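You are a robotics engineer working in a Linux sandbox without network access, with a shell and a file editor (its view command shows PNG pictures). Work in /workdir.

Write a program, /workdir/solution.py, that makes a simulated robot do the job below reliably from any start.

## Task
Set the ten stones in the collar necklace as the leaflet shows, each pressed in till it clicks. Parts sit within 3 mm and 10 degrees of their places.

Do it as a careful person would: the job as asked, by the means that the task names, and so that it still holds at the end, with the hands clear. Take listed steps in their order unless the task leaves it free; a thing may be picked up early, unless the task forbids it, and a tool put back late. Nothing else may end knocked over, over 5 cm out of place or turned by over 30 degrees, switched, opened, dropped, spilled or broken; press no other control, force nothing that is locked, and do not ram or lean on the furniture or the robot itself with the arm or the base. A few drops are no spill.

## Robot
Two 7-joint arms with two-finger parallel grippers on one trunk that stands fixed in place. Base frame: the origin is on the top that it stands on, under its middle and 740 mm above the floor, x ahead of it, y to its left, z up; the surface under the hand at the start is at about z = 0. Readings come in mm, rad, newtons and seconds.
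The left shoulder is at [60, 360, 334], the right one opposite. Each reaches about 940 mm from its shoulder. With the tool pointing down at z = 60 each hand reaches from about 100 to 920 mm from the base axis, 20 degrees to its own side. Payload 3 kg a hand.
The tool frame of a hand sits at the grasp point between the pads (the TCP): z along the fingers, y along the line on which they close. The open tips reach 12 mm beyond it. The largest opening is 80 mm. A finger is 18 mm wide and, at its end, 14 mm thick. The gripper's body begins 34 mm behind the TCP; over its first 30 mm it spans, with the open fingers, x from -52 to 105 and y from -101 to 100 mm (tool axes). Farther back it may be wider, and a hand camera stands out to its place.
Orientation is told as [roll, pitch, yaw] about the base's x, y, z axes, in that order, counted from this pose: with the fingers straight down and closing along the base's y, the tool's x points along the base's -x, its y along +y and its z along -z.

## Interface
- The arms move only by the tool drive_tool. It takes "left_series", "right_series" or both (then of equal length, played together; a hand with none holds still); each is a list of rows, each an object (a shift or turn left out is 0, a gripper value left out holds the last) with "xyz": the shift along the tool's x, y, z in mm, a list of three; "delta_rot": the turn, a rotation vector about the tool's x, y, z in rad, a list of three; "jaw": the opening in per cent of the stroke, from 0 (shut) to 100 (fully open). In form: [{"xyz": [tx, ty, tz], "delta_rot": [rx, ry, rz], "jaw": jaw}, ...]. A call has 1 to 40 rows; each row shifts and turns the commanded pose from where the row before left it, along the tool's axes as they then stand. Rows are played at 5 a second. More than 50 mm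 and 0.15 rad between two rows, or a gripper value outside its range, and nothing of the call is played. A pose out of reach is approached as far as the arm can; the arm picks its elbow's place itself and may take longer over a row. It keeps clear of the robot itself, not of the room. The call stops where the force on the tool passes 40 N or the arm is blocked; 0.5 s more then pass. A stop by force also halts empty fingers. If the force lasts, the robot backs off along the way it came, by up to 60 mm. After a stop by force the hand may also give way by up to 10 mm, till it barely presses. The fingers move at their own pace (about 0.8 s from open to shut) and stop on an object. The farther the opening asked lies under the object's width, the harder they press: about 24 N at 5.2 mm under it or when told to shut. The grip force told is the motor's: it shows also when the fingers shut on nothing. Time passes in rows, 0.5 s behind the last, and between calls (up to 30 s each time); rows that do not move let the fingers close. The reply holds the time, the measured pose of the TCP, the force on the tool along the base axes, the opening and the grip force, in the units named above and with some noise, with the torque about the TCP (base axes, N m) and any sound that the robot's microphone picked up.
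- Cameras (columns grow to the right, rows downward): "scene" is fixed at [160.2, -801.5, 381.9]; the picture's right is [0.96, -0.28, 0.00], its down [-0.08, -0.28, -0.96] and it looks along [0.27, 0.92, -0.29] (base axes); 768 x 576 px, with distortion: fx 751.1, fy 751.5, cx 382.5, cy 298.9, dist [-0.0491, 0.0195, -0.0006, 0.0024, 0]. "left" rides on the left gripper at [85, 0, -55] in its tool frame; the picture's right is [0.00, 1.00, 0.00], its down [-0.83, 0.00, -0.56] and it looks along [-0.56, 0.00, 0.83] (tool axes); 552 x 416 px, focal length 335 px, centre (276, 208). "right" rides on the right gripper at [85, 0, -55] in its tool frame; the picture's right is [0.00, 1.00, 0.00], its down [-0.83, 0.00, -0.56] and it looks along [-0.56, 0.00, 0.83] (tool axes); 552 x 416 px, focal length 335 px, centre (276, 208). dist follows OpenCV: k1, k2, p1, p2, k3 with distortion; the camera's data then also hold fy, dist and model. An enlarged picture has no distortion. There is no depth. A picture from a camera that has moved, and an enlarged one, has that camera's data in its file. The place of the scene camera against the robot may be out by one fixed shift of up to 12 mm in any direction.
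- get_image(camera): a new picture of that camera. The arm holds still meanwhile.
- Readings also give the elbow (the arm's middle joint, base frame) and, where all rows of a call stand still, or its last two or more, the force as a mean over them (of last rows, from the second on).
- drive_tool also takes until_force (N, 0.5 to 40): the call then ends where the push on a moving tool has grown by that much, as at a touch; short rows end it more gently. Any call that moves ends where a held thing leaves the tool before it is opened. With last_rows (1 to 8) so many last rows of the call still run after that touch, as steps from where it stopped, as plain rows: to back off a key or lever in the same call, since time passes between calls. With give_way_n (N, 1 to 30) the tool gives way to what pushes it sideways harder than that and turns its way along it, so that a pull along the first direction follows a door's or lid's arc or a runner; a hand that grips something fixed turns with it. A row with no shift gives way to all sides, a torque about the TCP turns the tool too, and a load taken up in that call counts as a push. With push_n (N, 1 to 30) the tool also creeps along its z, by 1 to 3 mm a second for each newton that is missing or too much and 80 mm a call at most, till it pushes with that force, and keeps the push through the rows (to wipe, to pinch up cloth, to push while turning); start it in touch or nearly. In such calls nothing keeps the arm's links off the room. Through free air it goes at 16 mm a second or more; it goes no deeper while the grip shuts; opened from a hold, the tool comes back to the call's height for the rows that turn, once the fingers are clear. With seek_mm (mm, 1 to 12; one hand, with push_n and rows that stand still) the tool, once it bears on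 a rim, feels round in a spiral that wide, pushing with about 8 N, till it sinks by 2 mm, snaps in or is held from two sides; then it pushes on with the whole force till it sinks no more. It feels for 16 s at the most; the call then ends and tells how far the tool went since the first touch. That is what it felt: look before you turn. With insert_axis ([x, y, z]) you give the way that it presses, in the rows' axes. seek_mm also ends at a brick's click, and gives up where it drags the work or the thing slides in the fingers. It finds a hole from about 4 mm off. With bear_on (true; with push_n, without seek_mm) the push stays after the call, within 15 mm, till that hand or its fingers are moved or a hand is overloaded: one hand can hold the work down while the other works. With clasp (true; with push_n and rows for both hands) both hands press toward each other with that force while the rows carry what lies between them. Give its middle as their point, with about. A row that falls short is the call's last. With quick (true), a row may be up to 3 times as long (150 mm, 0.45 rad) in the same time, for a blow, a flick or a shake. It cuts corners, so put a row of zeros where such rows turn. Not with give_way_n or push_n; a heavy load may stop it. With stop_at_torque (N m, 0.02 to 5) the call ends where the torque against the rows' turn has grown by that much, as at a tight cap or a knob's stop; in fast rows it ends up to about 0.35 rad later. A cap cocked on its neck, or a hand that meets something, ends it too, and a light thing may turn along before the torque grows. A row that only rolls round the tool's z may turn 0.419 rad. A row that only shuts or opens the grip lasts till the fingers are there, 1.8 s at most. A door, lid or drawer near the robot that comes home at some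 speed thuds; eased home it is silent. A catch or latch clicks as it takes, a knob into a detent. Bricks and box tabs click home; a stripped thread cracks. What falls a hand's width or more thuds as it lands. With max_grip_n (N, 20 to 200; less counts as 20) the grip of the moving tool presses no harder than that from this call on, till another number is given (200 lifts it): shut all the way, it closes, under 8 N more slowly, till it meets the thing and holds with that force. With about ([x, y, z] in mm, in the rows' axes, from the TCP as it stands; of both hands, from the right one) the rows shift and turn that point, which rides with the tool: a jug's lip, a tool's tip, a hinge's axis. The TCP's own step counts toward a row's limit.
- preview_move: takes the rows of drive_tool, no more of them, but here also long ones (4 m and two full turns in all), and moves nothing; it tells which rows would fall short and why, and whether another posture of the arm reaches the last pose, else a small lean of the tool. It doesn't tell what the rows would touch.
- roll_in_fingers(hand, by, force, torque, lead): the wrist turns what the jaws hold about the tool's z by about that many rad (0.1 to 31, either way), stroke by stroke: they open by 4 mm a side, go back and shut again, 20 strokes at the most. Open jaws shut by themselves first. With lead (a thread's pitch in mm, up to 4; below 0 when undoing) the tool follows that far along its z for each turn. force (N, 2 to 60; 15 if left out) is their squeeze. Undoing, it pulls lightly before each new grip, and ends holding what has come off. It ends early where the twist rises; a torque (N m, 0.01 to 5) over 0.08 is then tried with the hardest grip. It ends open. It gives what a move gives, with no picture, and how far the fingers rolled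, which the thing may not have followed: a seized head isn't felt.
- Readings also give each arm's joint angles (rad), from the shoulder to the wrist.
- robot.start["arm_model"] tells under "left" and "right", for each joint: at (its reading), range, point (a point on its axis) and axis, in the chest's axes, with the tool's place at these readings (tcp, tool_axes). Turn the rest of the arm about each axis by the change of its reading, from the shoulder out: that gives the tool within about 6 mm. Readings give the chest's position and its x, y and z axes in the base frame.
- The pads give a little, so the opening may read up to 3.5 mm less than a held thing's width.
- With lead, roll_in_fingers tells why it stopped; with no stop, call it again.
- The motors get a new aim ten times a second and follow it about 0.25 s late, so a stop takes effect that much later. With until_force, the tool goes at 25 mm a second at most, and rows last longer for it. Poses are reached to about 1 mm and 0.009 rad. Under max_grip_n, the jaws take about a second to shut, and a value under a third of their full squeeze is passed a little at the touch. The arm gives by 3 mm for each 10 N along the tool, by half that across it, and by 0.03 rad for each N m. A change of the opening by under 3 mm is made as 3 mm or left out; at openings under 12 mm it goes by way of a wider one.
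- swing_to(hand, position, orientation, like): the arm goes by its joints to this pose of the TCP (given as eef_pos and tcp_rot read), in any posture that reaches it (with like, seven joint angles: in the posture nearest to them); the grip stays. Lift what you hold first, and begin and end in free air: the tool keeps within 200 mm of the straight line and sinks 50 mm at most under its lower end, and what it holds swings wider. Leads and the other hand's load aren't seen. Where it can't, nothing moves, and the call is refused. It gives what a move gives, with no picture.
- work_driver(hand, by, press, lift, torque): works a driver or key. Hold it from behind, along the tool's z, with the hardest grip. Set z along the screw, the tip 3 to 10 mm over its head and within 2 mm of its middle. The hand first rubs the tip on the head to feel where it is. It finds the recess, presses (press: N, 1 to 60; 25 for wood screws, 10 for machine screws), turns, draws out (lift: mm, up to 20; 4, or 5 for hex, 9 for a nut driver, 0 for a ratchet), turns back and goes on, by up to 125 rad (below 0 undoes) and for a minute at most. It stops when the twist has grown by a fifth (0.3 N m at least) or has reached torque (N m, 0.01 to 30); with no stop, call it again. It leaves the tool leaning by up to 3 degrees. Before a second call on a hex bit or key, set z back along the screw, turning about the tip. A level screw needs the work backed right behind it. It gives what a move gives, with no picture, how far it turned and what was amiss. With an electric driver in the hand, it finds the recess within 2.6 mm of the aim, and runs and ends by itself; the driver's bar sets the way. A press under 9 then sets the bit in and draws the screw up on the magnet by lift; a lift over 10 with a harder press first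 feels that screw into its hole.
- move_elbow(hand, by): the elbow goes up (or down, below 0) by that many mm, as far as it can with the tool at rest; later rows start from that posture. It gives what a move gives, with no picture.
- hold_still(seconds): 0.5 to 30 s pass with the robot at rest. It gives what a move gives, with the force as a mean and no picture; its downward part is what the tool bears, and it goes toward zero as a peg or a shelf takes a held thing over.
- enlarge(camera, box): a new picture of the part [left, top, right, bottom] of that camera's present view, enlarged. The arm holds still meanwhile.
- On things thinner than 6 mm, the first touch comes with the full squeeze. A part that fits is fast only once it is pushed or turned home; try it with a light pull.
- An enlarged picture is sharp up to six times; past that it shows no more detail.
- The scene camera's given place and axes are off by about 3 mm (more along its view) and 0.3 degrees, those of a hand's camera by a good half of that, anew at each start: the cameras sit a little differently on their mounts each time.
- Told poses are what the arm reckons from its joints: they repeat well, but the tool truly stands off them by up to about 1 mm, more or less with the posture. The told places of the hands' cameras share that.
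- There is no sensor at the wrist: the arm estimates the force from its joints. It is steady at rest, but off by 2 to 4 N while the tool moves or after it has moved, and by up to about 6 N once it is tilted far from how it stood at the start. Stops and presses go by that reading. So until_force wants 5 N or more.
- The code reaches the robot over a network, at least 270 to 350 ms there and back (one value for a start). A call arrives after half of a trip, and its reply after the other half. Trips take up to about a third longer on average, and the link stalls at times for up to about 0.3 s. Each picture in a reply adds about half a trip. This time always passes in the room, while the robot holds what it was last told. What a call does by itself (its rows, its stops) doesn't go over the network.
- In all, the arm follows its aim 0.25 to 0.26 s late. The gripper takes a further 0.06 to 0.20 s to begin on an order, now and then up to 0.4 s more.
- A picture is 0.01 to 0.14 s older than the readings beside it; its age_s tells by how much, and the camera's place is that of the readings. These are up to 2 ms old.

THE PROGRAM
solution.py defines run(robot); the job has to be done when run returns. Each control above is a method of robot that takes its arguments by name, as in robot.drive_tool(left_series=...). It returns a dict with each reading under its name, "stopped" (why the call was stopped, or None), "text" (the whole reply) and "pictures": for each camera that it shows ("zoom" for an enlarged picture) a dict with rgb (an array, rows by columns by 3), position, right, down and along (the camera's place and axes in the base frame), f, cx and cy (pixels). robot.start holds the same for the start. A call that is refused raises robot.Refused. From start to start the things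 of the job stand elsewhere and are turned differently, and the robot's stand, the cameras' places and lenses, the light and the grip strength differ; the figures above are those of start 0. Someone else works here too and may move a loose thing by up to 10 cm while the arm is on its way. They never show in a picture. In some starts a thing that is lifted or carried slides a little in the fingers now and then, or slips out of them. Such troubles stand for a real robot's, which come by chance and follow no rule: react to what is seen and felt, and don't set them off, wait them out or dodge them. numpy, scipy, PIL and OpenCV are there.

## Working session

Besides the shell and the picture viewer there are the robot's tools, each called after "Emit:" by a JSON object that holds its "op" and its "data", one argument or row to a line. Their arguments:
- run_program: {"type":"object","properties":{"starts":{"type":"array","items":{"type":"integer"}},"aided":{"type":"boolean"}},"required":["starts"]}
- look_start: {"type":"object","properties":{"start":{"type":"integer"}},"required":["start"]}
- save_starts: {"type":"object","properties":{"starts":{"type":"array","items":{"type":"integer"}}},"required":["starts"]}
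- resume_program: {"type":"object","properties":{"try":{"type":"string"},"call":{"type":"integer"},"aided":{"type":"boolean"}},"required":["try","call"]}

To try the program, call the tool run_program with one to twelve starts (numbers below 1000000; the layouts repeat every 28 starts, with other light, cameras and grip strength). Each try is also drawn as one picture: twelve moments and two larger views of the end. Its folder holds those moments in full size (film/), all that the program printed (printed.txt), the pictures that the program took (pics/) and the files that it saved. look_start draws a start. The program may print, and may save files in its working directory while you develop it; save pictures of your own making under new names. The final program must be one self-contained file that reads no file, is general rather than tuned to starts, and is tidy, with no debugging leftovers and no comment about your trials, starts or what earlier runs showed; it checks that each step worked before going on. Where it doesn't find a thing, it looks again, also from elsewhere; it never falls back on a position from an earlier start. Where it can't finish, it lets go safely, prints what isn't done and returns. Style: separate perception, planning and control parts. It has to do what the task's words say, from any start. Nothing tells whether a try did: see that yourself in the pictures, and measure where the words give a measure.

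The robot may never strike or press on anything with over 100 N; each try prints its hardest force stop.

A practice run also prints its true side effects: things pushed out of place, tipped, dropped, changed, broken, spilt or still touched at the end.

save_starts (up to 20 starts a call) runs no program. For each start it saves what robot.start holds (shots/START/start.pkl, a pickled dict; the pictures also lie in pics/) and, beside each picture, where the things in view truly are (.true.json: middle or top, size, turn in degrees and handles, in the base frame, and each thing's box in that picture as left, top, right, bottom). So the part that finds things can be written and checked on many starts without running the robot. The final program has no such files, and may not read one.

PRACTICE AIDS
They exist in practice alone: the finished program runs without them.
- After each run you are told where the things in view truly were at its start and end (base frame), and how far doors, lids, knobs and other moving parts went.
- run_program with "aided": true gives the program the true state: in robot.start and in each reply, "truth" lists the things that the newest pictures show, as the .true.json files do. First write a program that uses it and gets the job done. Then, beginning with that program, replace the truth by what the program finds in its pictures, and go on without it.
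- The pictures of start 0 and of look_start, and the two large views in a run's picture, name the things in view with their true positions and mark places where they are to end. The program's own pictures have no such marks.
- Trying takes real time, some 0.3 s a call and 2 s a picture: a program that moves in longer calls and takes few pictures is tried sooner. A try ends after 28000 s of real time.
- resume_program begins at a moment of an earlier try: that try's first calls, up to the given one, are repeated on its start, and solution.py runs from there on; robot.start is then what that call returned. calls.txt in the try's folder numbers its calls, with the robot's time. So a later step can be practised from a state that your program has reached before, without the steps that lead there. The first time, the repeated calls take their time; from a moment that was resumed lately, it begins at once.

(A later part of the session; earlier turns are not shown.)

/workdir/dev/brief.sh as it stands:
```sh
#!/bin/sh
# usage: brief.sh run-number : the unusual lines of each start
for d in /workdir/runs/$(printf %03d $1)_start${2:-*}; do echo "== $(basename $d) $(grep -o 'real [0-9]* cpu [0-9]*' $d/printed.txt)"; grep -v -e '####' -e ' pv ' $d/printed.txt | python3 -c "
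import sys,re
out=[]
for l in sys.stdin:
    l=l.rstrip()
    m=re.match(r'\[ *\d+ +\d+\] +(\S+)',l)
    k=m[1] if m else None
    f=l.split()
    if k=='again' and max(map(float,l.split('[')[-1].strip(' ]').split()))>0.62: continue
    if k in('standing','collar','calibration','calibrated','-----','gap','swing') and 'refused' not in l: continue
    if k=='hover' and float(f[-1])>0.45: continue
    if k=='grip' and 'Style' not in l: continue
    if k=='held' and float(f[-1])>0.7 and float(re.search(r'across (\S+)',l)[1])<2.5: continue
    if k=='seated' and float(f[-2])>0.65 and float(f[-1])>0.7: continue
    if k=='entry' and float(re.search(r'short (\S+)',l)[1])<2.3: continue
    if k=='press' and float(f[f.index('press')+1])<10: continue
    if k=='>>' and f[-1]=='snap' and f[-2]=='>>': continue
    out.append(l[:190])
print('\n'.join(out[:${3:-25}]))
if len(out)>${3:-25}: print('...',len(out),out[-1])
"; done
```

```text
truly, at the end (base frame, mm): oval stone middle [307.0, 60.0, 31.0], turned 90.0 degrees; pear stone middle [261.0, 60.0, 31.0], turned -90.0 degrees; square stone middle [315.0, 97.0, 31.0], turned -86.0 degrees; round stone middle [337.0, -6.0, 31.0], turned 120.0 degrees; round stone middle [368.0, 144.0, 31.0], turned 120.0 degrees; round stone middle [277.0, 24.0, 31.0], turned -60.0 degrees; square stone middle [315.0, 23.0, 31.0], turned 0.0 degrees; round stone middle [337.0, 126.0, 31.0], turned 120.0 degrees; round stone middle [368.0, -24.0, 31.0], turned -60.0 degrees; round stone middle [277.0, 96.0, 31.0], turned 90.0 degrees; sealed paste carton middle [690.0, 460.0, 45.0], turned -86.0 degrees
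################################################################################################################################################################################################################################################################################################################################################################################################################################################################################################################################################################################################################################################################################################################################################################################################################################################################################################################################################################################################################################################################################################################################################################################################################################################################################################################################################################################################################################################################################################################################################################################################################################################################################################################################################################################################################################################################################################################################################################################################################################################################################################################################################################################################################################################################################################################################################################################################################################################################################################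################################################################################### real 705 cpu 14

start 22: the program ran to its end; ended at 599 s after 514 calls; force stops 0; side effects: none; picture: runs/021_start22/film.png
truly, at the start (base frame, mm): oval stone middle [336.0, -229.0, 8.0], turned -6.0 degrees; pear stone middle [384.0, 223.0, 8.0], turned -12.0 degrees; square stone middle [180.0, 37.0, 8.0], turned -25.0 degrees; round stone middle [161.0, -194.0, 8.0], turned 34.0 degrees; round stone middle [527.0, 202.0, 8.0], turned 74.0 degrees; round stone middle [522.0, -27.0, 8.0], turned -10.0 degrees; square stone middle [157.0, -42.0, 8.0], turned -147.0 degrees; round stone middle [116.0, 208.0, 8.0], turned -84.0 degrees; round stone middle [367.0, -95.0, 8.0], turned 92.0 degrees; round stone middle [455.0, 213.0, 8.0], turned 40.0 degrees; leaflet middle [652.0, -6.0, 133.0], turned -90.0 degrees; sealed paste carton middle [690.0, 460.0, 45.0], turned -86.0 degrees
truly, at the end (base frame, mm): oval stone middle [307.0, 60.0, 31.0], turned -90.0 degrees; pear stone middle [261.0, 60.0, 31.0], turned -90.0 degrees; square stone middle [315.0, 97.0, 31.0], turned 90.0 degrees; round stone middle [337.0, -6.0, 31.0], turned 120.0 degrees; round stone middle [368.0, 144.0, 31.0], turned 120.0 degrees; round stone middle [277.0, 24.0, 31.0], turned -1.0 degrees; square stone middle [315.0, 23.0, 31.0], turned 90.0 degrees; round stone middle [337.0, 126.0, 31.0], turned -60.0 degrees; round stone middle [368.0, -24.0, 31.0], turned 60.0 degrees; round stone middle [277.0, 96.0, 31.0], turned 90.0 degrees; sealed paste carton middle [690.0, 460.0, 45.0], turned -86.0 degrees
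################################################################################################################################################################################################################################################################################################################################################################################################################################################################################################################################################################################################################################################################################################################################################################################################################################################################################################################################################################################################################################################################################################################################################################################################################################################################################################################################################################################################################################################################################################################################################################################################################################################################################################################################################################################################################################################################################################################################################################################################################################################################################################################################################################################################################################################################################################################################################################################################################################################################################################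################################################################################### real 709 cpu 14

start 23: the program ran to its end; ended at 591 s after 470 calls; force stops 0; side effects: none; picture: runs/021_start23/film.png
truly, at the start (base frame, mm): oval stone middle [274.0, -210.0, 8.0], turned 149.0 degrees; pear stone middle [446.0, 147.0, 8.0], turned 88.0 degrees; square stone middle [402.0, 138.0, 8.0], turned 172.0 degrees; round stone middle [202.0, -278.0, 8.0], turned -35.0 degrees; round stone middle [243.0, 317.0, 8.0], turned -138.0 degrees; round stone middle [289.0, -282.0, 8.0], turned 144.0 degrees; square stone middle [369.0, -272.0, 8.0], turned 98.0 degrees; round stone middle [493.0, 284.0, 8.0], turned -104.0 degrees; round stone middle [468.0, -275.0, 8.0], turned -176.0 degrees; round stone middle [353.0, 203.0, 8.0], turned -131.0 degrees; leaflet middle [622.0, 31.0, 133.0], turned -97.0 degrees; sealed paste carton middle [690.0, 360.0, 45.0], turned -86.0 degrees
truly, at the end (base frame, mm): oval stone middle [307.0, -40.0, 31.0], turned -90.0 degrees; pear stone middle [261.0, -40.0, 31.0], turned -90.0 degrees; square stone middle [315.0, -3.0, 31.0], turned -90.0 degrees; round stone middle [337.0, -106.0, 31.0], turned 60.0 degrees; round stone middle [368.0, 44.0, 31.0], turned 121.0 degrees; round stone middle [277.0, -76.0, 31.0], turned -150.0 degrees; square stone middle [315.0, -77.0, 31.0], turned -179.0 degrees; round stone middle [337.0, 26.0, 31.0], turned -61.0 degrees; round stone middle [368.0, -124.0, 31.0], turned -150.0 degrees; round stone middle [277.0, -4.0, 31.0], turned 179.0 degrees; sealed paste carton middle [690.0, 360.0, 45.0], turned -86.0 degrees
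################################################################################################################################################################################################################################################################################################################################################################################################################################################################################################################################################################################################################################################################################################################################################################################################################################################################################################################################################################################################################################################################################################################################################################################################################################################################################################################################################################################################################################################################################################################################################################################################################################################################################################################################################################################################################################################################################################################################################################################################################################################################################################################################################################################################################################################################################################################################################################################################################################################################################################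################################################################################### real 690 cpu 17

start 25: the program ran to its end; ended at 502 s after 414 calls; force stops 0; side effects: none; picture: runs/021_start25/film.png
truly, at the start (base frame, mm): oval stone middle [491.0, -53.0, 8.0], turned -99.0 degrees; pear stone middle [532.0, 118.0, 8.0], turned 165.0 degrees; square stone middle [348.0, 379.0, 8.0], turned -46.0 degrees; round stone middle [369.0, -126.0, 8.0], turned -133.0 degrees; round stone middle [523.0, 291.0, 8.0], turned 142.0 degrees; round stone middle [449.0, -255.0, 8.0], turned -85.0 degrees; square stone middle [158.0, 48.0, 8.0], turned -12.0 degrees; round stone middle [348.0, 297.0, 8.0], turned 68.0 degrees; round stone middle [406.0, -76.0, 8.0], turned 120.0 degrees; round stone middle [226.0, 256.0, 8.0], turned -96.0 degrees; leaflet middle [663.0, 114.0, 133.0], turned -90.0 degrees; sealed paste carton middle [690.0, 510.0, 45.0], turned -86.0 degrees
truly, at the end (base frame, mm): oval stone middle [307.0, 110.0, 31.0], turned -90.0 degrees; pear stone middle [261.0, 110.0, 31.0], turned -91.0 degrees; square stone middle [315.0, 73.0, 31.0], turned -90.0 degrees; round stone middle [337.0, 44.0, 31.0], turned 149.0 degrees; round stone middle [368.0, 194.0, 31.0], turned 120.0 degrees; round stone middle [277.0, 74.0, 31.0], turned -90.0 degrees; square stone middle [315.0, 147.0, 31.0], turned 2.0 degrees; round stone middle [337.0, 176.0, 31.0], turned 120.0 degrees; round stone middle [368.0, 26.0, 31.0], turned 91.0 degrees; round stone middle [277.0, 146.0, 31.0], turned -180.0 degrees; sealed paste carton middle [690.0, 510.0, 45.0], turned -86.0 degrees; leaflet middle [663.0, 114.0, 133.0], turned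 -90.0 degrees
#################################################################################################################################################################################################################################################################################################################################################################################################################################################################################################################################################################################################################################################################################################################################################################################################################################################################################################################################################################################################################################################################################################################################################################################################################################################################################################################################################################################################################################################################################################################################################################################################################################################################################################################################################################################################################################################################################################################################################################################################################################################################################################################################################################################################################################################################################################################################################################################################################################################################################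################################################################################################## real 572 cpu 12

start 26: the program ran to its end; ended at 544 s after 419 calls; force stops 0; side effects: none; picture: runs/021_start26/film.png
truly, at the start (base frame, mm): oval stone middle [287.0, -220.0, 8.0], turned -42.0 degrees; pear stone middle [158.0, 97.0, 8.0], turned 143.0 degrees; square stone middle [324.0, -106.0, 8.0], turned -95.0 degrees; round stone middle [380.0, -123.0, 8.0], turned -9.0 degrees; round stone middle [305.0, 245.0, 8.0], turned 164.0 degrees; round stone middle [300.0, -175.0, 8.0], turned 23.0 degrees; square stone middle [353.0, -229.0, 8.0], turned 94.0 degrees; round stone middle [181.0, 147.0, 8.0], turned -14.0 degrees; round stone middle [172.0, 53.0, 8.0], turned -130.0 degrees; round stone middle [379.0, 225.0, 8.0], turned -56.0 degrees; leaflet middle [623.0, -9.0, 133.0], turned -96.0 degrees; end loop middle [425.0, -556.0, 16.0], turned -90.0 degrees; sealed paste carton middle [690.0, 460.0, 45.0], turned -86.0 degrees
truly, at the end (base frame, mm): oval stone middle [307.0, 60.0, 31.0], turned 90.0 degrees; pear stone middle [261.0, 60.0, 31.0], turned -89.0 degrees; square stone middle [315.0, 97.0, 31.0], turned -90.0 degrees; round stone middle [337.0, -6.0, 31.0], turned -88.0 degrees; round stone middle [368.0, 144.0, 31.0], turned 150.0 degrees; round stone middle [277.0, 24.0, 31.0], turned 0.0 degrees; square stone middle [315.0, 23.0, 31.0], turned 0.0 degrees; round stone middle [337.0, 126.0, 31.0], turned -90.0 degrees; round stone middle [368.0, -24.0, 31.0], turned -60.0 degrees; round stone middle [277.0, 96.0, 31.0], turned -30.0 degrees
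################################################################################################################################################################################################################################################################################################################################################################################################################################################################################################################################################################################################################################################################################################################################################################################################################################################################################################################################################################################################################################################################################################################################################################################################################################################################################################################################################################################################################################################################################################################################################################################################################################################################################################################################################################################################################################################################################################################################################################################################################################################################################################################################################################################################################################################################################################################################################################################################################################################################################################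################################################################################### real 615 cpu 14

start 27: the program ran to its end; ended at 471 s after 377 calls; force stops 0; side effects: none; picture: runs/021_start27/film.png
truly, at the start (base frame, mm): oval stone middle [297.0, -245.0, 8.0], turned 24.0 degrees; pear stone middle [257.0, 281.0, 8.0], turned -90.0 degrees; square stone middle [209.0, 141.0, 8.0], turned 137.0 degrees; round stone middle [206.0, -247.0, 8.0], turned 147.0 degrees; round stone middle [322.0, 259.0, 8.0], turned 49.0 degrees; round stone middle [518.0, -173.0, 8.0], turned 78.0 degrees; square stone middle [366.0, -238.0, 8.0], turned -19.0 degrees; round stone middle [400.0, 111.0, 8.0], turned -80.0 degrees; round stone middle [374.0, -313.0, 8.0], turned -139.0 degrees; round stone middle [358.0, 179.0, 8.0], turned -25.0 degrees; leaflet middle [652.0, -24.0, 133.0], turned -87.0 degrees; sealed paste carton middle [690.0, 360.0, 45.0], turned -86.0 degrees
truly, at the end (base frame, mm): oval stone middle [307.0, -40.0, 31.0], turned 90.0 degrees; pear stone middle [261.0, -40.0, 31.0], turned -90.0 degrees; square stone middle [315.0, -3.0, 31.0], turned 90.0 degrees; round stone middle [337.0, -106.0, 31.0], turned -120.0 degrees; round stone middle [368.0, 44.0, 31.0], turned 0.0 degrees; round stone middle [277.0, -76.0, 31.0], turned 90.0 degrees; square stone middle [315.0, -77.0, 31.0], turned -90.0 degrees; round stone middle [337.0, 26.0, 31.0], turned 0.0 degrees; round stone middle [368.0, -124.0, 31.0], turned -150.0 degrees; round stone middle [277.0, -4.0, 31.0], turned -1.0 degrees
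################################################################################################################################################################################################################################################################################################################################################################################################################################################################################################################################################################################################################################################################################################################################################################################################################################################################################################################################################################################################################################################################################################################################################################################################################################################################################################################################################################################################################################################################################################################################################################################################################################################################################################################################################################################################################################################################################################################################################################################################################################################################################################################################################################################################################################################################################################################################################################################################################################################################################################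################################################################################### real 570 cpu 11
```

```bash
cd /workdir; ls; sh dev/brief.sh 21 | cut -c1-220 | head -150
```

```text
dev
pics
runs
shots
solution.py
src
start0
== 021_start13 real 621 cpu 12
All ten stones are set.
== 021_start16 real 607 cpu 11
All ten stones are set.
== 021_start17 real 626 cpu 12
[ 80   104] again purple [0. 0. 0.] [0.]
middle purple stone: the stone is no longer where it was
[112   154]    >> stopped in row 15 (right hand): the held thing left the tool; the commanded pose is now the measured one
middle red stone: the right hand stopped in row 15 (right hand): the held thing left the tool; the commanded pose is now the measured one
[228   331] held green [-0.18 -1.09 -3.01] across 3.06 [ 1.6 -0.8 -0.3] 0.88
right green stone: the stone cannot be set as it sits in the fingers
[232   340] put down [382.83 -40.    42.58  -0.     0.     0.79] tilt 0.01
All ten stones are set.
== 021_start19 real 552 cpu 12
All ten stones are set.
== 021_start20 real 618 cpu 12
[ 84   108] again purple [-0.1  0.2  0. ] [0.04]
middle purple stone: the stone is no longer where it was
[111   149]    >> stopped in row 17 (left hand): the arm was blocked; the commanded pose is now the measured one
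middle red stone: the left hand stopped in row 17 (left hand): the arm was blocked; the commanded pose is now the measured one
All ten stones are set.
== 021_start21 real 705 cpu 14
[ 88   120] grip right [160.97 249.92  16.06   0.13   0.38   2.8 ] 18.4 32 7.23 4 Style(pitch=-0.4, along=0, side=0, high=False)
[ 99   143] put down [384.34  55.08  36.06   0.4   -0.     1.57] tilt 0.01
[209   320]    >> stopped in row 5 (left hand): the held thing left the tool; the commanded pose is now the measured one
left green stone: the left hand stopped in row 5 (left hand): the held thing left the tool; the commanded pose is now the measured one
[232   362] fallen first 0.78
[232   362] fallen green 3 [316.5  98.7  32.3] tilt 0.0 0.78
[246   398]    >> stopped in row 9 (left hand): the force on the tool passed its limit at 40 N (the readings are from after the stop); the commanded pose is now the measured one snap
All ten stones are set.
== 021_start22 real 709 cpu 14
[236   357] held green [2.5  1.89 0.39] across 3.16 [ 1.  -1.2 -0.7] 0.83
[252   382] grip left [525.95 201.69  13.5    0.     0.    -0.02] 16.4 30 4.01 4 Style(pitch=0.0, along=-4, side=0, high=False)
[263   402] put down [380.51  59.88  33.56   0.     0.01   0.  ] tilt 0.0
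[310   470] grip right [114.74 207.    15.05   0.2    0.02   1.66] 17.0 31 3.24 4 Style(pitch=-0.2, along=0, side=0, high=False)
[321   506] put down [382.45  60.21  35.07   0.14  -0.14   0.79] tilt 0.01
All ten stones are set.
== 021_start23 real 690 cpu 17
[120   166] again pink [ 0.4 -0.3  0. ] [0.03]
left pink stone: the stone is no longer where it was
[271   402]    >> stopped in row 12 (left hand): the held thing left the tool; the commanded pose is now the measured one
left blue stone: the left hand stopped in row 12 (left hand): the held thing left the tool; the commanded pose is now the measured one
[282   422] fallen first 0.81
[282   422] fallen blue 3 [421.9 126.5   7.3] tilt 180.0 0.81
[285   428] grip left [420.96 129.53  16.43  -0.52  -0.17  -1.26] 17.0 31 20.43 4 Style(pitch=-0.55, along=0, side=0, high=False)
[287   431] still lies [-0.7  0.5  0.1] 0.72
[298   449] put down [390.64 -39.72  36.5    0.     0.65   0.  ] tilt 1.98
[316   481] fallen first 0.84
[316   481] fallen blue 3 [388.8 -37.2  28.4] tilt 90.0 0.84
[316   481] grip right [388.59 -37.17  35.05   0.    -0.2    0.01] 16.6 31 5.52 4 Style(pitch=-0.2, along=0, side=0, high=False)
[318   486] still lies [0.1 0.1 0.1] 0.94
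[327   502] put down [389.31 -39.76  36.5    0.     0.65   0.  ] tilt 0.72
All ten stones are set.
== 021_start25 real 572 cpu 12
[238   344] again yellow [ 0.9  0.2 -0. ] [0.16]
left yellow stone: the stone is no longer where it was
All ten stones are set.
== 021_start26 real 615 cpu 14
[223   338]    >> stopped in row 12 (right hand): the held thing left the tool; the commanded pose is now the measured one
left yellow stone: the right hand stopped in row 12 (right hand): the held thing left the tool; the commanded pose is now the measured one
[312   479]    >> stopped in row 1 (right hand): the held thing left the tool; the commanded pose is now the measured one
right blue stone: the right hand stopped in row 1 (right hand): the held thing left the tool; the commanded pose is now the measured one
[323   498] fallen first 0.79
[323   498] fallen blue 3 [337.7  -5.8  32.2] tilt 0.0 0.79
All ten stones are set.
== 021_start27 real 570 cpu 11
[101   146] again red [-0.2  0.  -0. ] [0.]
middle red stone: the stone is no longer where it was
All ten stones are set.
```

```bash
cd /workdir; wc -l src/*.py dev/rec.py; cat dev/build.sh dev/brief.sh dev/rec.py
```

```text
  257 src/a_shapes.py
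  288 src/b_vision.py
  266 src/c_stones.py
  471 src/d_plan.py
  170 src/e_arm.py
  496 src/f_task.py
   43 dev/rec.py
 1991 total
cd /workdir; cat src/[a-f]_*.py $1 dev/rec.py > solution.py; python3 -c "import solution"
#!/bin/sh
# usage: brief.sh run-number : the unusual lines of each start
for d in /workdir/runs/$(printf %03d $1)_start${2:-*}; do echo "== $(basename $d) $(grep -o 'real [0-9]* cpu [0-9]*' $d/printed.txt)"; grep -v -e '####' -e ' pv ' $d/printed.txt | python3 -c "
import sys,re
out=[]
for l in sys.stdin:
    l=l.rstrip()
    m=re.match(r'\[ *\d+ +\d+\] +(\S+)',l)
    k=m[1] if m else None
    f=l.split()
    if k=='again' and max(map(float,l.split('[')[-1].strip(' ]').split()))>0.62: continue
    if k in('standing','collar','calibration','calibrated','-----','gap','swing') and 'refused' not in l: continue
    if k=='hover' and float(f[-1])>0.45: continue
    if k=='grip' and 'Style' not in l: continue
    if k=='held' and float(f[-1])>0.7 and float(re.search(r'across (\S+)',l)[1])<2.5: continue
    if k=='seated' and float(f[-2])>0.65 and float(f[-1])>0.7: continue
    if k=='entry' and float(re.search(r'short (\S+)',l)[1])<2.3: continue
    if k=='press' and float(f[f.index('press')+1])<10: continue
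    if k=='>>' and f[-1]=='snap' and f[-2]=='>>': continue
    out.append(l[:190])
print('\n'.join(out[:${3:-25}]))
if len(out)>${3:-25}: print('...',len(out),out[-1])
"; done


# ---- development only
import pickle as _pk, time as _time, traceback as _tb
_LOG=[];_T=[0,0]
def note(*a):
    print(f"[{_T[0]:3d} {_T[1]:5.0f}]",*a)
class _Rec:
    def __init__(s,r): s._r=r;s.start=r.start;s.Refused=r.Refused;s._last=r.start
    def __getattr__(s,n):
        def f(**k):
            r=getattr(s._r,n)(**k)
            if n!='preview_move': _T[0]+=1
            if 't' in r: _T[1]=r['t'];s._last={a:b for a,b in r.items() if a!='pictures'}
            if r.get('stopped') or r.get('heard'): note('   >>',r.get('stopped') or '',r.get('heard',''))
            if n=='preview_move' and 'short' in r['text']: note('   pv',r['text'][10:110])
            for c,p in (r.get('pictures') or {}).items():
                _LOG.append(dict(n=_T[0],cam=k.get('camera'),pic={a:(b if a!='rgb' else cv2.imencode('.png',b)[1]) for a,b in p.items()},reading={a:b for a,b in s._last.items() if a not in('pictures','text')},truth=r.get('truth'),who=[f.name for f in _tb.extract_stack()][-5:-1]))
            return r
        return f
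_CALLS=[]
_vi=View.__init__
def _vinit(s,*a): _vi(s,*a);s.idx=len(_LOG)-1
View.__init__=_vinit
def _wrap(name):
    fn=globals()[name]
    def g(*a,**k):
        out=fn(*a,**k)
        if name=='measure_fallen': _CALLS.append(dict(fn=name,pics=[v.idx for v in a[0]],poses=[v.pose for v in a[0]],gaps=[v.gap for v in a[0]],collars=[v.collar for v in a[0]],args=a[1:],out=out))
        elif isinstance(a[0],View): _CALLS.append(dict(fn=name,pic=a[0].idx,pose=a[0].pose,gap=a[0].gap,collar=a[0].collar,args=[x if isinstance(x,(str,float,int,list,tuple,np.ndarray)) and not(isinstance(x,list) and x and isinstance(x[0],Bezel)) else BEZELS.index(x) if isinstance(x,Bezel) else (x.colour,x.pose.copy()) if isinstance(x,Stone) else None for x in a[1:]],out=out.pose if isinstance(out,Stone) else out))
        return out
    globals()[name]=g
for _n in ('measure_standing','measure_held','refit_collar','is_seated','measure_fallen'):
    if _n in globals(): _wrap(_n)
_run=run
def run(robot):
    np.set_printoptions(suppress=True,linewidth=200)
    t0=_time.time();c0=_time.process_time()
    try: _run(_Rec(robot))
    except Exception: print(_tb.format_exc())
    finally:
        _pk.dump(dict(log=_LOG,calls=_CALLS),open('log.pkl','wb'))
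        print('#'*2600,'real',round(_time.time()-t0),'cpu',round(_time.process_time()-c0))
```

```bash
cd /workdir; grep -v '####' runs/021_start21/printed.txt | awk '/\[209/,/\[262/' | cut -c1-220; sed -n 243,250p runs/021_start21/calls.txt | cut -c1-400
```

```text
[209   320]    >> stopped in row 5 (left hand): the held thing left the tool; the commanded pose is now the measured one 
left green stone: the left hand stopped in row 5 (left hand): the held thing left the tool; the commanded pose is now the measured one
[213   327] swing [ 0.36 -0.12  0.47  2.83  0.16  0.43 -0.9 ] [-0.03  0.01  0.03 -0.   -0.01 -0.    0.  ]
[214   328] swing [ 0.58 -0.11  0.24  2.83  0.09  0.42 -0.85] [-0.06  0.01  0.06 -0.    0.   -0.   -0.  ]
[215   330] swing [ 0.8  -0.1   0.    2.83  0.02  0.42 -0.8 ] [ 0.01  0.   -0.01 -0.   -0.    0.   -0.  ]
[217   335] swing [ 0.18 -0.39 -0.16  2.24 -0.06  1.29  0.05] [ 0.    0.01 -0.    0.   -0.   -0.    0.  ]
[218   336] swing [-0.   -0.38  0.    2.24 -0.    1.28 -0.  ] [ 0.03  0.   -0.02 -0.   -0.01  0.    0.01]
[221   343] swing [ 0.63  0.06  0.56  2.4  -0.05  0.7   1.23] [-0.11 -0.    0.11  0.   -0.01 -0.    0.  ]
[222   345] swing [ 0.91  0.05  0.28  2.4  -0.03  0.7   1.21] [-0.2  -0.    0.19  0.   -0.01 -0.    0.01]
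[223   347] swing [ 1.19  0.05  0.    2.4  -0.    0.69  1.19] [-0.24  0.    0.24  0.   -0.01  0.    0.01]
[229   356] swing [ 0.79  0.27  0.24  2.33 -0.12  0.57 -0.77] [ 0.01 -0.01 -0.01  0.    0.02 -0.01 -0.01]
[230   358] swing [ 1.04  0.25  0.    2.33 -0.    0.56 -0.86] [-0.04  0.    0.04  0.   -0.02  0.    0.01]
[232   362] fallen first 0.78
[232   362] fallen green 3 [316.5  98.7  32.3] tilt 0.0 0.78
[234   367] swing [ 0.84  0.31  0.22  2.27 -0.13  0.58 -3.23] [-0.04 -0.01  0.04  0.   -0.01 -0.    0.  ]
[235   369] swing [ 1.06  0.29  0.    2.27 -0.    0.58 -3.32] [-0.1   0.    0.09  0.   -0.05 -0.    0.03]
[237   376] seated left green stone [0.13 0.12 1.11] [-0.1 -0.2  4.5] 0.85 0.99
[239   379] swing [ 1.53  0.3  -0.44  2.32  0.23  0.58  0.92] [ 0.01 -0.02 -0.01  0.   -0.01 -0.01  0.01]
[240   381] swing [ 1.3   0.28 -0.22  2.33  0.12  0.57  1.  ] [ 0.06 -0.01 -0.06  0.    0.02 -0.01 -0.01]
[241   382] swing [ 1.08  0.25  0.    2.33 -0.    0.56  1.08] [ 0.02 -0.   -0.02  0.    0.   -0.    0.  ]
[246   398]    >> stopped in row 9 (left hand): the force on the tool passed its limit at 40 N (the readings are from after the stop); the commanded pose is now the measured one snap
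[246   398] press 5.5 0.2 [0. 0.] [1.5, 0.5, 0.9] snap
[249   402] seated left green stone [-0.38  0.14  0.61] [0.1 0.4 3.8] 0.85 0.98
[249   402] ----- right green stone
[251   408] swing [ 0.42 -0.43 -0.35  2.24 -0.15  1.3   0.13] [ 0.01  0.02 -0.01  0.    0.   -0.01 -0.  ]
[252   410] swing [ 0.21 -0.4  -0.18  2.24 -0.08  1.29  0.07] [-0.01  0.02  0.01  0.    0.01 -0.01 -0.01]
[253   411] swing [-0.   -0.38  0.    2.24 -0.    1.28 -0.  ] [ 0.01 -0.   -0.01  0.   -0.   -0.    0.01]
[253   411] grip right [ 324.32 -175.43   18.8     0.      0.      0.67] 18.0 32 1.17 4 
[255   415] standing green [ 324.4 -175.3    0. ] 38.2 1.0 0.04 0.88
[255   415] again green [0.1 0.2 0. ] [0.88 0.88]
[259   421] gap 16.8 width 18.0 force 42.9
[260   421] held green [ 0.51  1.24 -1.36] across 0.77 [-0.2  1.3 -0.4] 0.88
[262   426] held green [ 0.79  0.29 -0.56] across 0.83 [ 0.2 -0.5  0.3] 0.85
243 308.1 s preview_move
244 309.2 s drive_tool
245 311.2 s drive_tool
246 313.3 s drive_tool
247 313.6 s enlarge
248 314.2 s preview_move
249 317.2 s drive_tool
250 317.6 s enlarge
```

```bash
cd /workdir; cat src/f_task.py
```

```text
# ======================================================================================
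# Control: both arms at the bench
# ======================================================================================

# Places (x, sideways) and forward leans from which a hand looks over its half of the bench.
LOOKOUTS = [(330, 170, 0.2), (300, 170, 0.75), (440, 330, 0.3), (400, 60, 0.45), (330, 330, 0.7)]
# Points of the collar that a hand looks at to set its camera right, and its yaws there.
CALIBRATION_VIEWS = [(-70, 0, 0.6), (-75, 45, -0.2), (-75, -45, -0.2), (-70, 0, -1.3)]
# The sides from which a hand looks at a place, each with the yaws that will do.
VIEWING_YAWS = [(0, 0.5, -0.5), (1.9, 1.3, 0.8), (-1.9, -1.3, -0.8), (3.1, 2.6, -2.6)]


def lookout_station(hand, x, sideways, lean):
    return np.array([x, SIDES[hand] * sideways, HIGH_LEVEL, 0, lean, 0], float)


def parking(hand):
    return np.array([500, SIDES[hand] * 360, 420, 0, 0, 0], float)


class Worker:
    """Moves the arms about the bench, one at a time, and finds what is on it."""

    def __init__(self, robot):
        self.arms = {hand: Arm(robot, hand) for hand in SIDES}
        self.bench = None

    def route(self, arm, end, opening=None):
        """A way for the arm to a station that clears the bench and the robot; or None."""
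        if arm.kinematics.posture(end) is None:
            return None
        paths = self.bench.clear_routes(arm.hand, arm.station, end)
        return next((path for path in paths if arm.can_follow(path, opening)), None)

    def travel(self, arm, end, **options):
        path = self.route(arm, end)
        if path is None:
            raise Trouble(f"the {arm.hand} hand has no clear way")
        arm.follow(path[1:], **options)

    def rise(self, arm):
        """Lift the empty hand to where it can travel, or to where its elbow can swing back if it has to."""
        level = SWING_LEVEL if arm.is_crooked else TRAVEL_LEVEL
        if arm.station[2] < level:
            arm.follow([at_level(arm.station, level)])
        if arm.station[2] >= SWING_LEVEL:
            arm.straighten()

    def park(self, arm):
        if not np.allclose(arm.station, parking(arm.hand)):
            self.rise(arm)
            self.travel(arm, parking(arm.hand))

    def make_ready(self, arm):
        """Park the other arm, and lift this one."""
        for other in self.arms.values():
            if other is not arm:
                self.park(other)
        self.rise(arm)

    def go_if_free(self, arm, station):
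        """Bring the empty hand to a station. Gives whether there was a way."""
        if station is None or self.bench.body_gap(station) < 8 or arm.kinematics.posture(station) is None:
            return False
        self.make_ready(arm)
        path = self.route(arm, station)
        if path is not None:
            arm.follow(path[1:], opening=FULL_OPENING)
        return path is not None

    def go_and_view(self, place, reaches, yaws):
        """Bring a hand's camera to look at a place. Gives the arm, or None if none can."""
        arms = sorted(self.arms.values(), key=lambda arm: abs(distance(place, SHOULDERS[arm.hand]) - 450))
        for arm, reach, yaw in product(arms, reaches, yaws):
            if self.go_if_free(arm, wound(arm.hand, station_frame(viewing_station(place, yaw, reach)))):
                return arm
        return None

    def get_bearings(self):
        """Find the collar and the leaflet, and set each hand's camera right on the collar."""
        for arm in self.arms.values():
            top = at_level(arm.station, max(arm.station[2], HIGH_LEVEL))
            arm.follow([top, parking(arm.hand)], opening=FULL_OPENING)
        views = []
        for lookout in LOOKOUTS:
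            for arm in self.arms.values():
                arm.straighten()
                arm.follow([lookout_station(arm.hand, *lookout)])
                views.append(arm.picture())
                arm.follow([parking(arm.hand)])
            collar, leaflet = find_collar(views[-2:]), find_leaflet(views)
            if collar is None or leaflet is None:
                continue
            note("collar", collar[:2, 3], np.degrees(yaw_of(collar)), "leaflet", leaflet[:2, 3], np.degrees(yaw_of(leaflet)))
            self.bench = Bench(collar, leaflet)
            if all(self.calibrate(arm) for arm in self.arms.values()):
                return
            self.leave()
        raise Trouble("the collar or its leaflet is not to be made out")

    def calibrate(self, arm):
        """Find the collar as this hand sees it, and how its camera sits. Gives whether that worked."""
        arm.collar, arm.mount = None, np.eye(4)
        parts = transform(self.bench.collar, at_height([[-108, 0], [-55, 62], [-55, -62]], PLATE_TOP))
        wide_views, close_views = [], []
        for x, y, yaw in CALIBRATION_VIEWS:
            target = transform(self.bench.collar, [x, y * SIDES[arm.hand], PLATE_TOP])
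            if self.go_if_free(arm, viewing_station(target, yaw * SIDES[arm.hand], 190)):
                wide_views.append(arm.picture())
                close_views += [arm.close_up(part, 110) for part in parts]
        fit = fit_collar_and_mount(wide_views, close_views, self.bench.collar) if len(wide_views) > 1 else None
        if fit is not None:
            arm.collar, arm.mount = fit
            self.bench.collar = arm.collar
            note("calibrated", arm.hand, len(wide_views), arm.collar[:2, 3].round(2), np.degrees(yaw_of(arm.collar)).round(2), arm.mount[:3, 3].round(2), (turn_between(np.eye(4), arm.mount) * 1000).round(1))
        return fit is not None

    def look_around(self, arm):
        """Note the standing stones that the hand's camera sees and that are not known yet.

        Gives the colours and places of other new things that may be stones; as gold those away from
        the collar that may be the foot of a stone that lies on its head.
        """
        bench, view, unclear = self.bench, arm.picture(), []
        for colour in [*CUTS, "gold"]:
            for places in sightings(view, colour, bench.level_at):
                if not all(bench.is_news(colour, place) for place in places):
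                    continue
                gems = [place + [0, 0, STONE_GIRDLE] for place in places]
                level = [place for place in places if place[2] != PLATE_TOP and colour in CUTS]
                stone = measure_standing(arm.close_up(gems[0], 60), colour, level) if level else None
                if stone is not None:
                    bench.record(stone)
                elif colour in CUTS or not bench.is_by_gold(places[0]):
                    unclear += [(colour, gem) for gem in gems]
        return unclear

    def inspect(self, colour, place):
        """Look at a place from several sides, and note the stone that lies there, however it does."""
        views = []
        for yaws in VIEWING_YAWS:
            arm = self.go_and_view(place, (170, 260), yaws) if len(views) < 3 else None
            if arm is not None:
                views.append(arm.close_up(place, 70))
        pose = measure_fallen(views, colour, place)
        if pose is None or not self.bench.is_news(colour, Stone(colour, pose).middle):
            return
        level = self.bench.level_at(Stone(colour, pose).middle)
        if tilt_of(pose) < 0.12 and abs(pose[2, 3] - level) < 2 and level != PLATE_TOP:
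            self.bench.record(Stone(colour, flat_frame(*pose[:2, 3], level, yaw_of(pose))))
        else:
            self.bench.record(Stone(colour, pose, stands=False))

    def outlooks(self, first_at=None):
        """Bring a hand to one outlook after another: round a given place, then over the whole bench."""
        for yaws in VIEWING_YAWS if first_at is not None else ():
            arm = self.go_and_view(np.r_[first_at[:2], PAD_TOP], (280, 340), yaws)
            if arm is not None:
                yield arm
        for lookout, arm in product(LOOKOUTS, reversed(self.arms.values())):
            if self.go_if_free(arm, lookout_station(arm.hand, *lookout)):
                yield arm

    def survey(self):
        """Look over the bench till all the stones are found."""
        for arm in self.outlooks():
            self.look_around(arm)
            if not any(self.bench.lacks(colour) for colour in CUTS):
                return

    def search(self, colour, last_seen):
        """Look for a stone that is lost, and closely at all that may be it."""
        inspected = []
        for arm in self.outlooks(last_seen):
            for place in (place for seen, place in self.look_around(arm) if seen in (colour, "gold")):
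                if self.bench.lacks(colour) and all(distance(place, old) > 8 for old in inspected):
                    inspected.append(place)
                    self.inspect(colour, place)
            if not self.bench.lacks(colour):
                return

    def leave(self):
        for arm in self.arms.values():
            self.park(arm)


# ======================================================================================
# Control: the job
# ======================================================================================

APPROACH_HEIGHT, HOVER_HEIGHT = 26.0, 13.0
# How far below its seat a stone is commanded, in turn, till it clicks: about 14 to 33 N.
PRESS_DEPTHS = (5.5, 8.0, 10.5, 12.5)
SHUT_GAP = 11.0
ROUNDS, ATTEMPTS, DEAD_ENDS, GRIPS_TO_PREVIEW = 2, 14, 2, 40


class Setter(Worker):
    """Takes the stones and sets them."""

    def __init__(self, robot):
        super().__init__(robot)
        self.last_seen = None
        self.tried = []

    # ---- taking a stone and putting it down

    def is_untried(self, grip):
        return not any(grip.hand == old.hand and grip.style == old.style and distance(grip.station, old.station) < 4
                       and abs(grip.station[5] - old.station[5]) < 0.3 for old in self.tried)

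    def choose_grip(self, bezel):
        """A stone for the bezel, a grip on it, and the way to just above that."""
        seat = transform(self.bench.collar, bezel.seat[:3, 3])
        for stone in sorted(self.bench.stones(bezel.colour), key=lambda stone: distance(stone.middle, seat)):
            grips = (grip for grip in plan_grips(self.bench, stone, bezel) if self.is_untried(grip)
                     and self.arms[grip.hand].kinematics.posture(grip.station) is not None)
            for grip in islice(grips, GRIPS_TO_PREVIEW):
                self.make_ready(self.arms[grip.hand])
                path = self.route(self.arms[grip.hand], grip.station, grip.opening)
                if path is not None:
                    note("grip", grip.hand, grip.station.round(2), round(grip.width, 1), grip.opening, round(grip.cost, 2), len(path), "" if grip.style.high else grip.style)
                    return stone, grip, path[1:-1] + [raised(grip.station, APPROACH_HEIGHT)]
        raise DeadEnd("there is no such stone that a hand can get at")

    def confirm(self, arm, stone):
        """Measure a stone again from close by, and look for others that have come near it."""
        seen = measure_again(arm.close_up(stone.middle, 60), stone)
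        self.bench.loose.remove(stone)
        if seen is not None:
            self.bench.record(seen)
        self.look_around(arm)
        if seen not in self.bench.loose:
            raise Trouble("the stone is no longer where it was")
        return seen

    def pick(self, bezel):
        """Take a stone for the bezel. Gives the arm that holds it, and its grip."""
        stone, planned, path = self.choose_grip(bezel)
        arm, self.last_seen = self.arms[planned.hand], stone.middle
        self.tried.append(planned)
        arm.follow(path, opening=planned.opening)
        stone = self.confirm(arm, stone)
        grips = make_grips(self.bench, stone, planned.turn, planned.style)
        grip = next((grip for grip in grips if grip.hand == arm.hand), None)
        if grip is None or distance(grip.station, arm.station) > 8 or abs(grip.station[5] - arm.station[5]) > 0.3:
            raise Trouble("the stone needs another grip")
        path = [raised(grip.station, APPROACH_HEIGHT), grip.station]
        if not arm.can_follow([arm.station] + path, grip.opening):
            raise Trouble("the stone needs another grip")
        arm.follow(path[:1], opening=grip.opening)
        arm.follow(path[1:], step=5, until_force=12)
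        arm.set_jaws(0)
        self.bench.loose.remove(stone)
        arm.held = Stone(stone.colour, frame((0, -grip.style.side, 0)) @ inverse(arm.pose) @ stone.pose)
        note("gap", arm.gap, "width", round(grip.width, 1), "force", arm.reading[f"{arm.hand}_finger_force"])
        self.measure_hold(arm, resting=True)
        return arm, grip

    def measure_hold(self, arm, resting=False):
        """See how the stone sits in the fingers. Gives whether that showed."""
        if arm.gap < SHUT_GAP:
            raise Trouble("the stone is not in the fingers")
        stone = arm.held
        view = arm.close_up(transform(arm.pose, stone.middle), 44)
        seen = measure_held(view, stone.colour, arm.pose @ stone.pose, resting)
        if seen is not None:
            stone.pose = inverse(arm.pose) @ seen
        return seen is not None

    def let_go(self, arm):
        """Take the load off, open the fingers a little and lift them clear."""
        arm.push_to(max(arm.pose[2, 3], arm.station[2]), step=4)
        arm.set_jaws(arm.gap + 6.5)
        arm.held = None
        arm.follow([raised(arm.station, 25)], step=10)

    def put_down(self, arm):
        """Stand the held stone on the pad inside the neck, or lay it there as upright as can be."""
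        stone = arm.held
        for station in islice(plan_releases(self.bench, arm.hand, stone, arm.gap + 1.5, arm.station[5]), 20):
            path = self.route(arm, station)
            if path is None:
                continue
            pose = station_frame(station) @ stone.pose
            arm.follow(path[1:-1], step=25)
            self.last_seen = transform(pose, stone.cut.middle)
            try:
                arm.follow([raised(station, 4)], step=5, until_force=12)
            except Trouble:
                self.bench.shun(self.last_seen)
                raise
            arm.push_to(station[2] - 0.5)
            note("put down", station.round(2), "tilt", round(tilt_of(pose), 2))
            if tilt_of(pose) < 0.15:
                self.bench.record(Stone(stone.colour, flat_frame(*pose[:2, 3], PAD_TOP, yaw_of(pose))))
            self.let_go(arm)
            return
        raise Trouble("the stone cannot be put down")

    def empty_hands(self):
        """Put down what a hand still holds; note where it was if the stone has slipped out."""
        for arm in self.arms.values():
            if arm.held is None:
                continue
            arm.play([STILL] * 5)
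            if arm.gap < SHUT_GAP:
                self.last_seen, arm.held = arm.station[:3], None
                arm.set_jaws(25)
            else:
                self.put_down(arm)

    # ---- setting a stone

    def settings(self, arm, bezel, collar):
        """The stations that put the held stone into its seat, best first."""
        settings = plan_settings(self.bench, arm.hand, bezel.seats(collar), arm.held.pose, arm.gap + 1.5)
        stations = [station for _, station in settings if arm.kinematics.posture(station) is not None]
        if not stations or inverse(arm.held.pose)[2, 3] > GRIP_HEIGHT + 3:
            raise Trouble("the stone cannot be set as it sits in the fingers")
        return stations

    def aim(self, arm, bezel):
        """Hold the stone over its bezel and look at both. Gives the station that seats it."""
        self.travel(arm, raised(self.settings(arm, bezel, arm.collar)[0], HOVER_HEIGHT), step=25)
        if not self.measure_hold(arm):
            raise Trouble("the stone has shifted in the fingers")
        seat = transform(arm.collar, bezel.seat[:3, 3])
        collar = refit_collar(arm.close_up(seat, 100), arm.collar, self.bench.empty, seat)
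        station = min(self.settings(arm, bezel, collar), key=lambda station: abs(station[5] - arm.station[5]))
        if abs(station[5] - arm.station[5]) > 0.3:
            raise Trouble("the stone has shifted in the fingers")
        return station

    def insert(self, arm, bezel):
        """Lower the held stone into its bezel. Gives the station that seats it."""
        for offset in (0.0, 0.0, 1.2, -1.2):
            station = self.aim(arm, bezel)
            station[:2] += offset * heading(station[5])
            arm.follow([raised(station, HOVER_HEIGHT - 3)])
            arm.settle(raised(station, 5.5))
            short = arm.push_to(station[2] - 0.5) - 0.5
            note("entry", station.round(2), "short", round(short, 2), arm.lag[:2].round(2), arm.reading[f"{arm.hand}_ft_force"])
            if arm.gap < SHUT_GAP:
                raise Trouble("the stone is not in the fingers")
            if short < 2.6:
                return station
            arm.follow([raised(station, HOVER_HEIGHT)], step=5)
        raise Trouble("the stone does not go into its bezel")

    def press(self, arm, seated_z):
        """Press harder and harder till the stone clicks. Gives whether it did."""
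        for depth in PRESS_DEPTHS:
            if not arm.heard_click:
                short = arm.push_to(seated_z - depth) - depth
                note("press", depth, round(short, 2), arm.lag[:2].round(2), arm.reading[f"{arm.hand}_ft_force"], arm.sounds)
        return arm.heard_click

    def place(self, arm, bezel):
        """Set the held stone, and check that it clicked and sits right."""
        yaw = self.settings(arm, bezel, arm.collar)[0][5]
        self.travel(arm, np.r_[self.bench.neck[:2], TRAVEL_LEVEL, 0, 0, yaw], step=25)
        if not self.measure_hold(arm):
            raise Trouble("the stone has shifted in the fingers")
        arm.sounds = ""
        station = self.insert(arm, bezel)
        self.last_seen = station[:3]
        clicked = self.press(arm, station[2])
        self.let_go(arm)
        if not clicked:
            self.press_on_top(bezel)
        elif not (self.shows_seated(arm, bezel) or self.looks_seated(bezel)):
            raise Trouble("the stone clicked but is not in its bezel")

    def press_on_top(self, bezel):
        """Press a stone that stands in its bezel home with the shut fingertips."""
        if not self.looks_seated(bezel):
            raise Trouble("the stone does not stand in its bezel")
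        for hand, yaw in pressing_ways(self.bench, bezel):
            arm = self.arms[hand]
            station = pressing_station(arm.collar, bezel, yaw)
            if self.go_if_free(arm, raised(station, 30)):
                arm.set_jaws(0)
                arm.settle(raised(station, 6), step=6)
                arm.sounds = ""
                clicked = self.press(arm, station[2])
                arm.follow([raised(station, 25)], step=4)
                arm.set_jaws(30)
                if not self.shows_seated(arm, bezel):
                    raise Trouble("the stone has come out of its bezel")
                if not clicked:
                    print(f"{bezel}: pressed hard and sitting level, but no click was heard")
                return
        raise Trouble("no hand can press the stone")

    # ---- checking

    def shows_seated(self, arm, bezel):
        middle = transform(arm.collar @ bezel.seat, bezel.cut.middle)
        return is_seated(arm.close_up(middle, 50), bezel, arm.collar)

    def looks_seated(self, bezel):
        """Whether a close look from one side or another shows the right stone in a bezel."""
        middle = transform(self.bench.collar @ bezel.seat, bezel.cut.middle)
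        arms = (self.go_and_view(middle, (170, 260), yaws) for yaws in VIEWING_YAWS[:3])
        return any(self.shows_seated(arm, bezel) for arm in arms if arm is not None)

    def review(self):
        """Look at the whole collar, and count a bezel as empty again if its stone is not in it."""
        middle = transform(self.bench.collar, [-75, 0, BEZEL_RIM])
        arm = self.go_and_view(middle, (230, 280), VIEWING_YAWS[0])
        doubtful = [bezel for bezel in self.bench.filled if arm is None or not self.shows_seated(arm, bezel)]
        for bezel in doubtful:
            if not self.looks_seated(bezel):
                self.bench.filled.remove(bezel)

    # ---- the whole job

    def try_to_set(self, bezel):
        """One go at a bezel. Gives whether its stone is set, and not just fetched to the neck."""
        self.empty_hands()
        if self.bench.lacks(bezel.colour):
            self.search(bezel.colour, self.last_seen)
        fallen_in = self.bench.stone_in(bezel)
        if fallen_in is not None:
            self.bench.loose.remove(fallen_in)
            self.press_on_top(bezel)
            return True
        arm, grip = self.pick(bezel)
        if grip.style.high:
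            self.place(arm, bezel)
        return grip.style.high

    def forget(self, colour):
        """Drop what is known of a colour's loose stones, so that they are looked for anew."""
        for stone in self.bench.stones(colour):
            self.bench.loose.remove(stone)
            self.last_seen = stone.middle

    def set_stone(self, bezel):
        """Set one stone. After a step that fails, put it down or find it, and start over."""
        self.tried, dead_ends = [], 0
        for _ in range(ATTEMPTS):
            try:
                if self.try_to_set(bezel):
                    self.bench.filled.append(bezel)
                    self.last_seen = None
                    return
            except DeadEnd as trouble:
                print(f"{bezel}: {trouble}")
                dead_ends += 1
                if dead_ends == DEAD_ENDS:
                    return
                self.forget(bezel.colour)
            except Trouble as trouble:
                print(f"{bezel}: {trouble}")

    def set_all(self):
        self.get_bearings()
        self.survey()
        for _ in range(ROUNDS):
            for bezel in self.bench.empty:
                note("-----", bezel)
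                self.set_stone(bezel)
            self.empty_hands()
            self.review()
            if not self.bench.empty:
                return

    def withdraw(self, arm):
        """Put down what a hand holds, right where it is if need be, and take the hand away."""
        try:
            self.empty_hands()
            self.park(arm)
        except Trouble:
            if arm.held is not None:
                arm.lower_to_touch()
                self.let_go(arm)
            arm.follow([raised(arm.station, 60)], step=10)


def run(robot):
    setter = Setter(robot)
    try:
        setter.set_all()
    except Trouble as trouble:
        print(f"The job is broken off: {trouble}")
    for arm in setter.arms.values() if setter.bench is not None else ():
        try:
            setter.withdraw(arm)
        except Trouble as trouble:
            print(f"The {arm.hand} hand is not withdrawn: {trouble}")
    missing = BEZELS if setter.bench is None else setter.bench.empty
    print("Not set: " + ", ".join(map(str, missing)) if missing else "All ten stones are set.")
```

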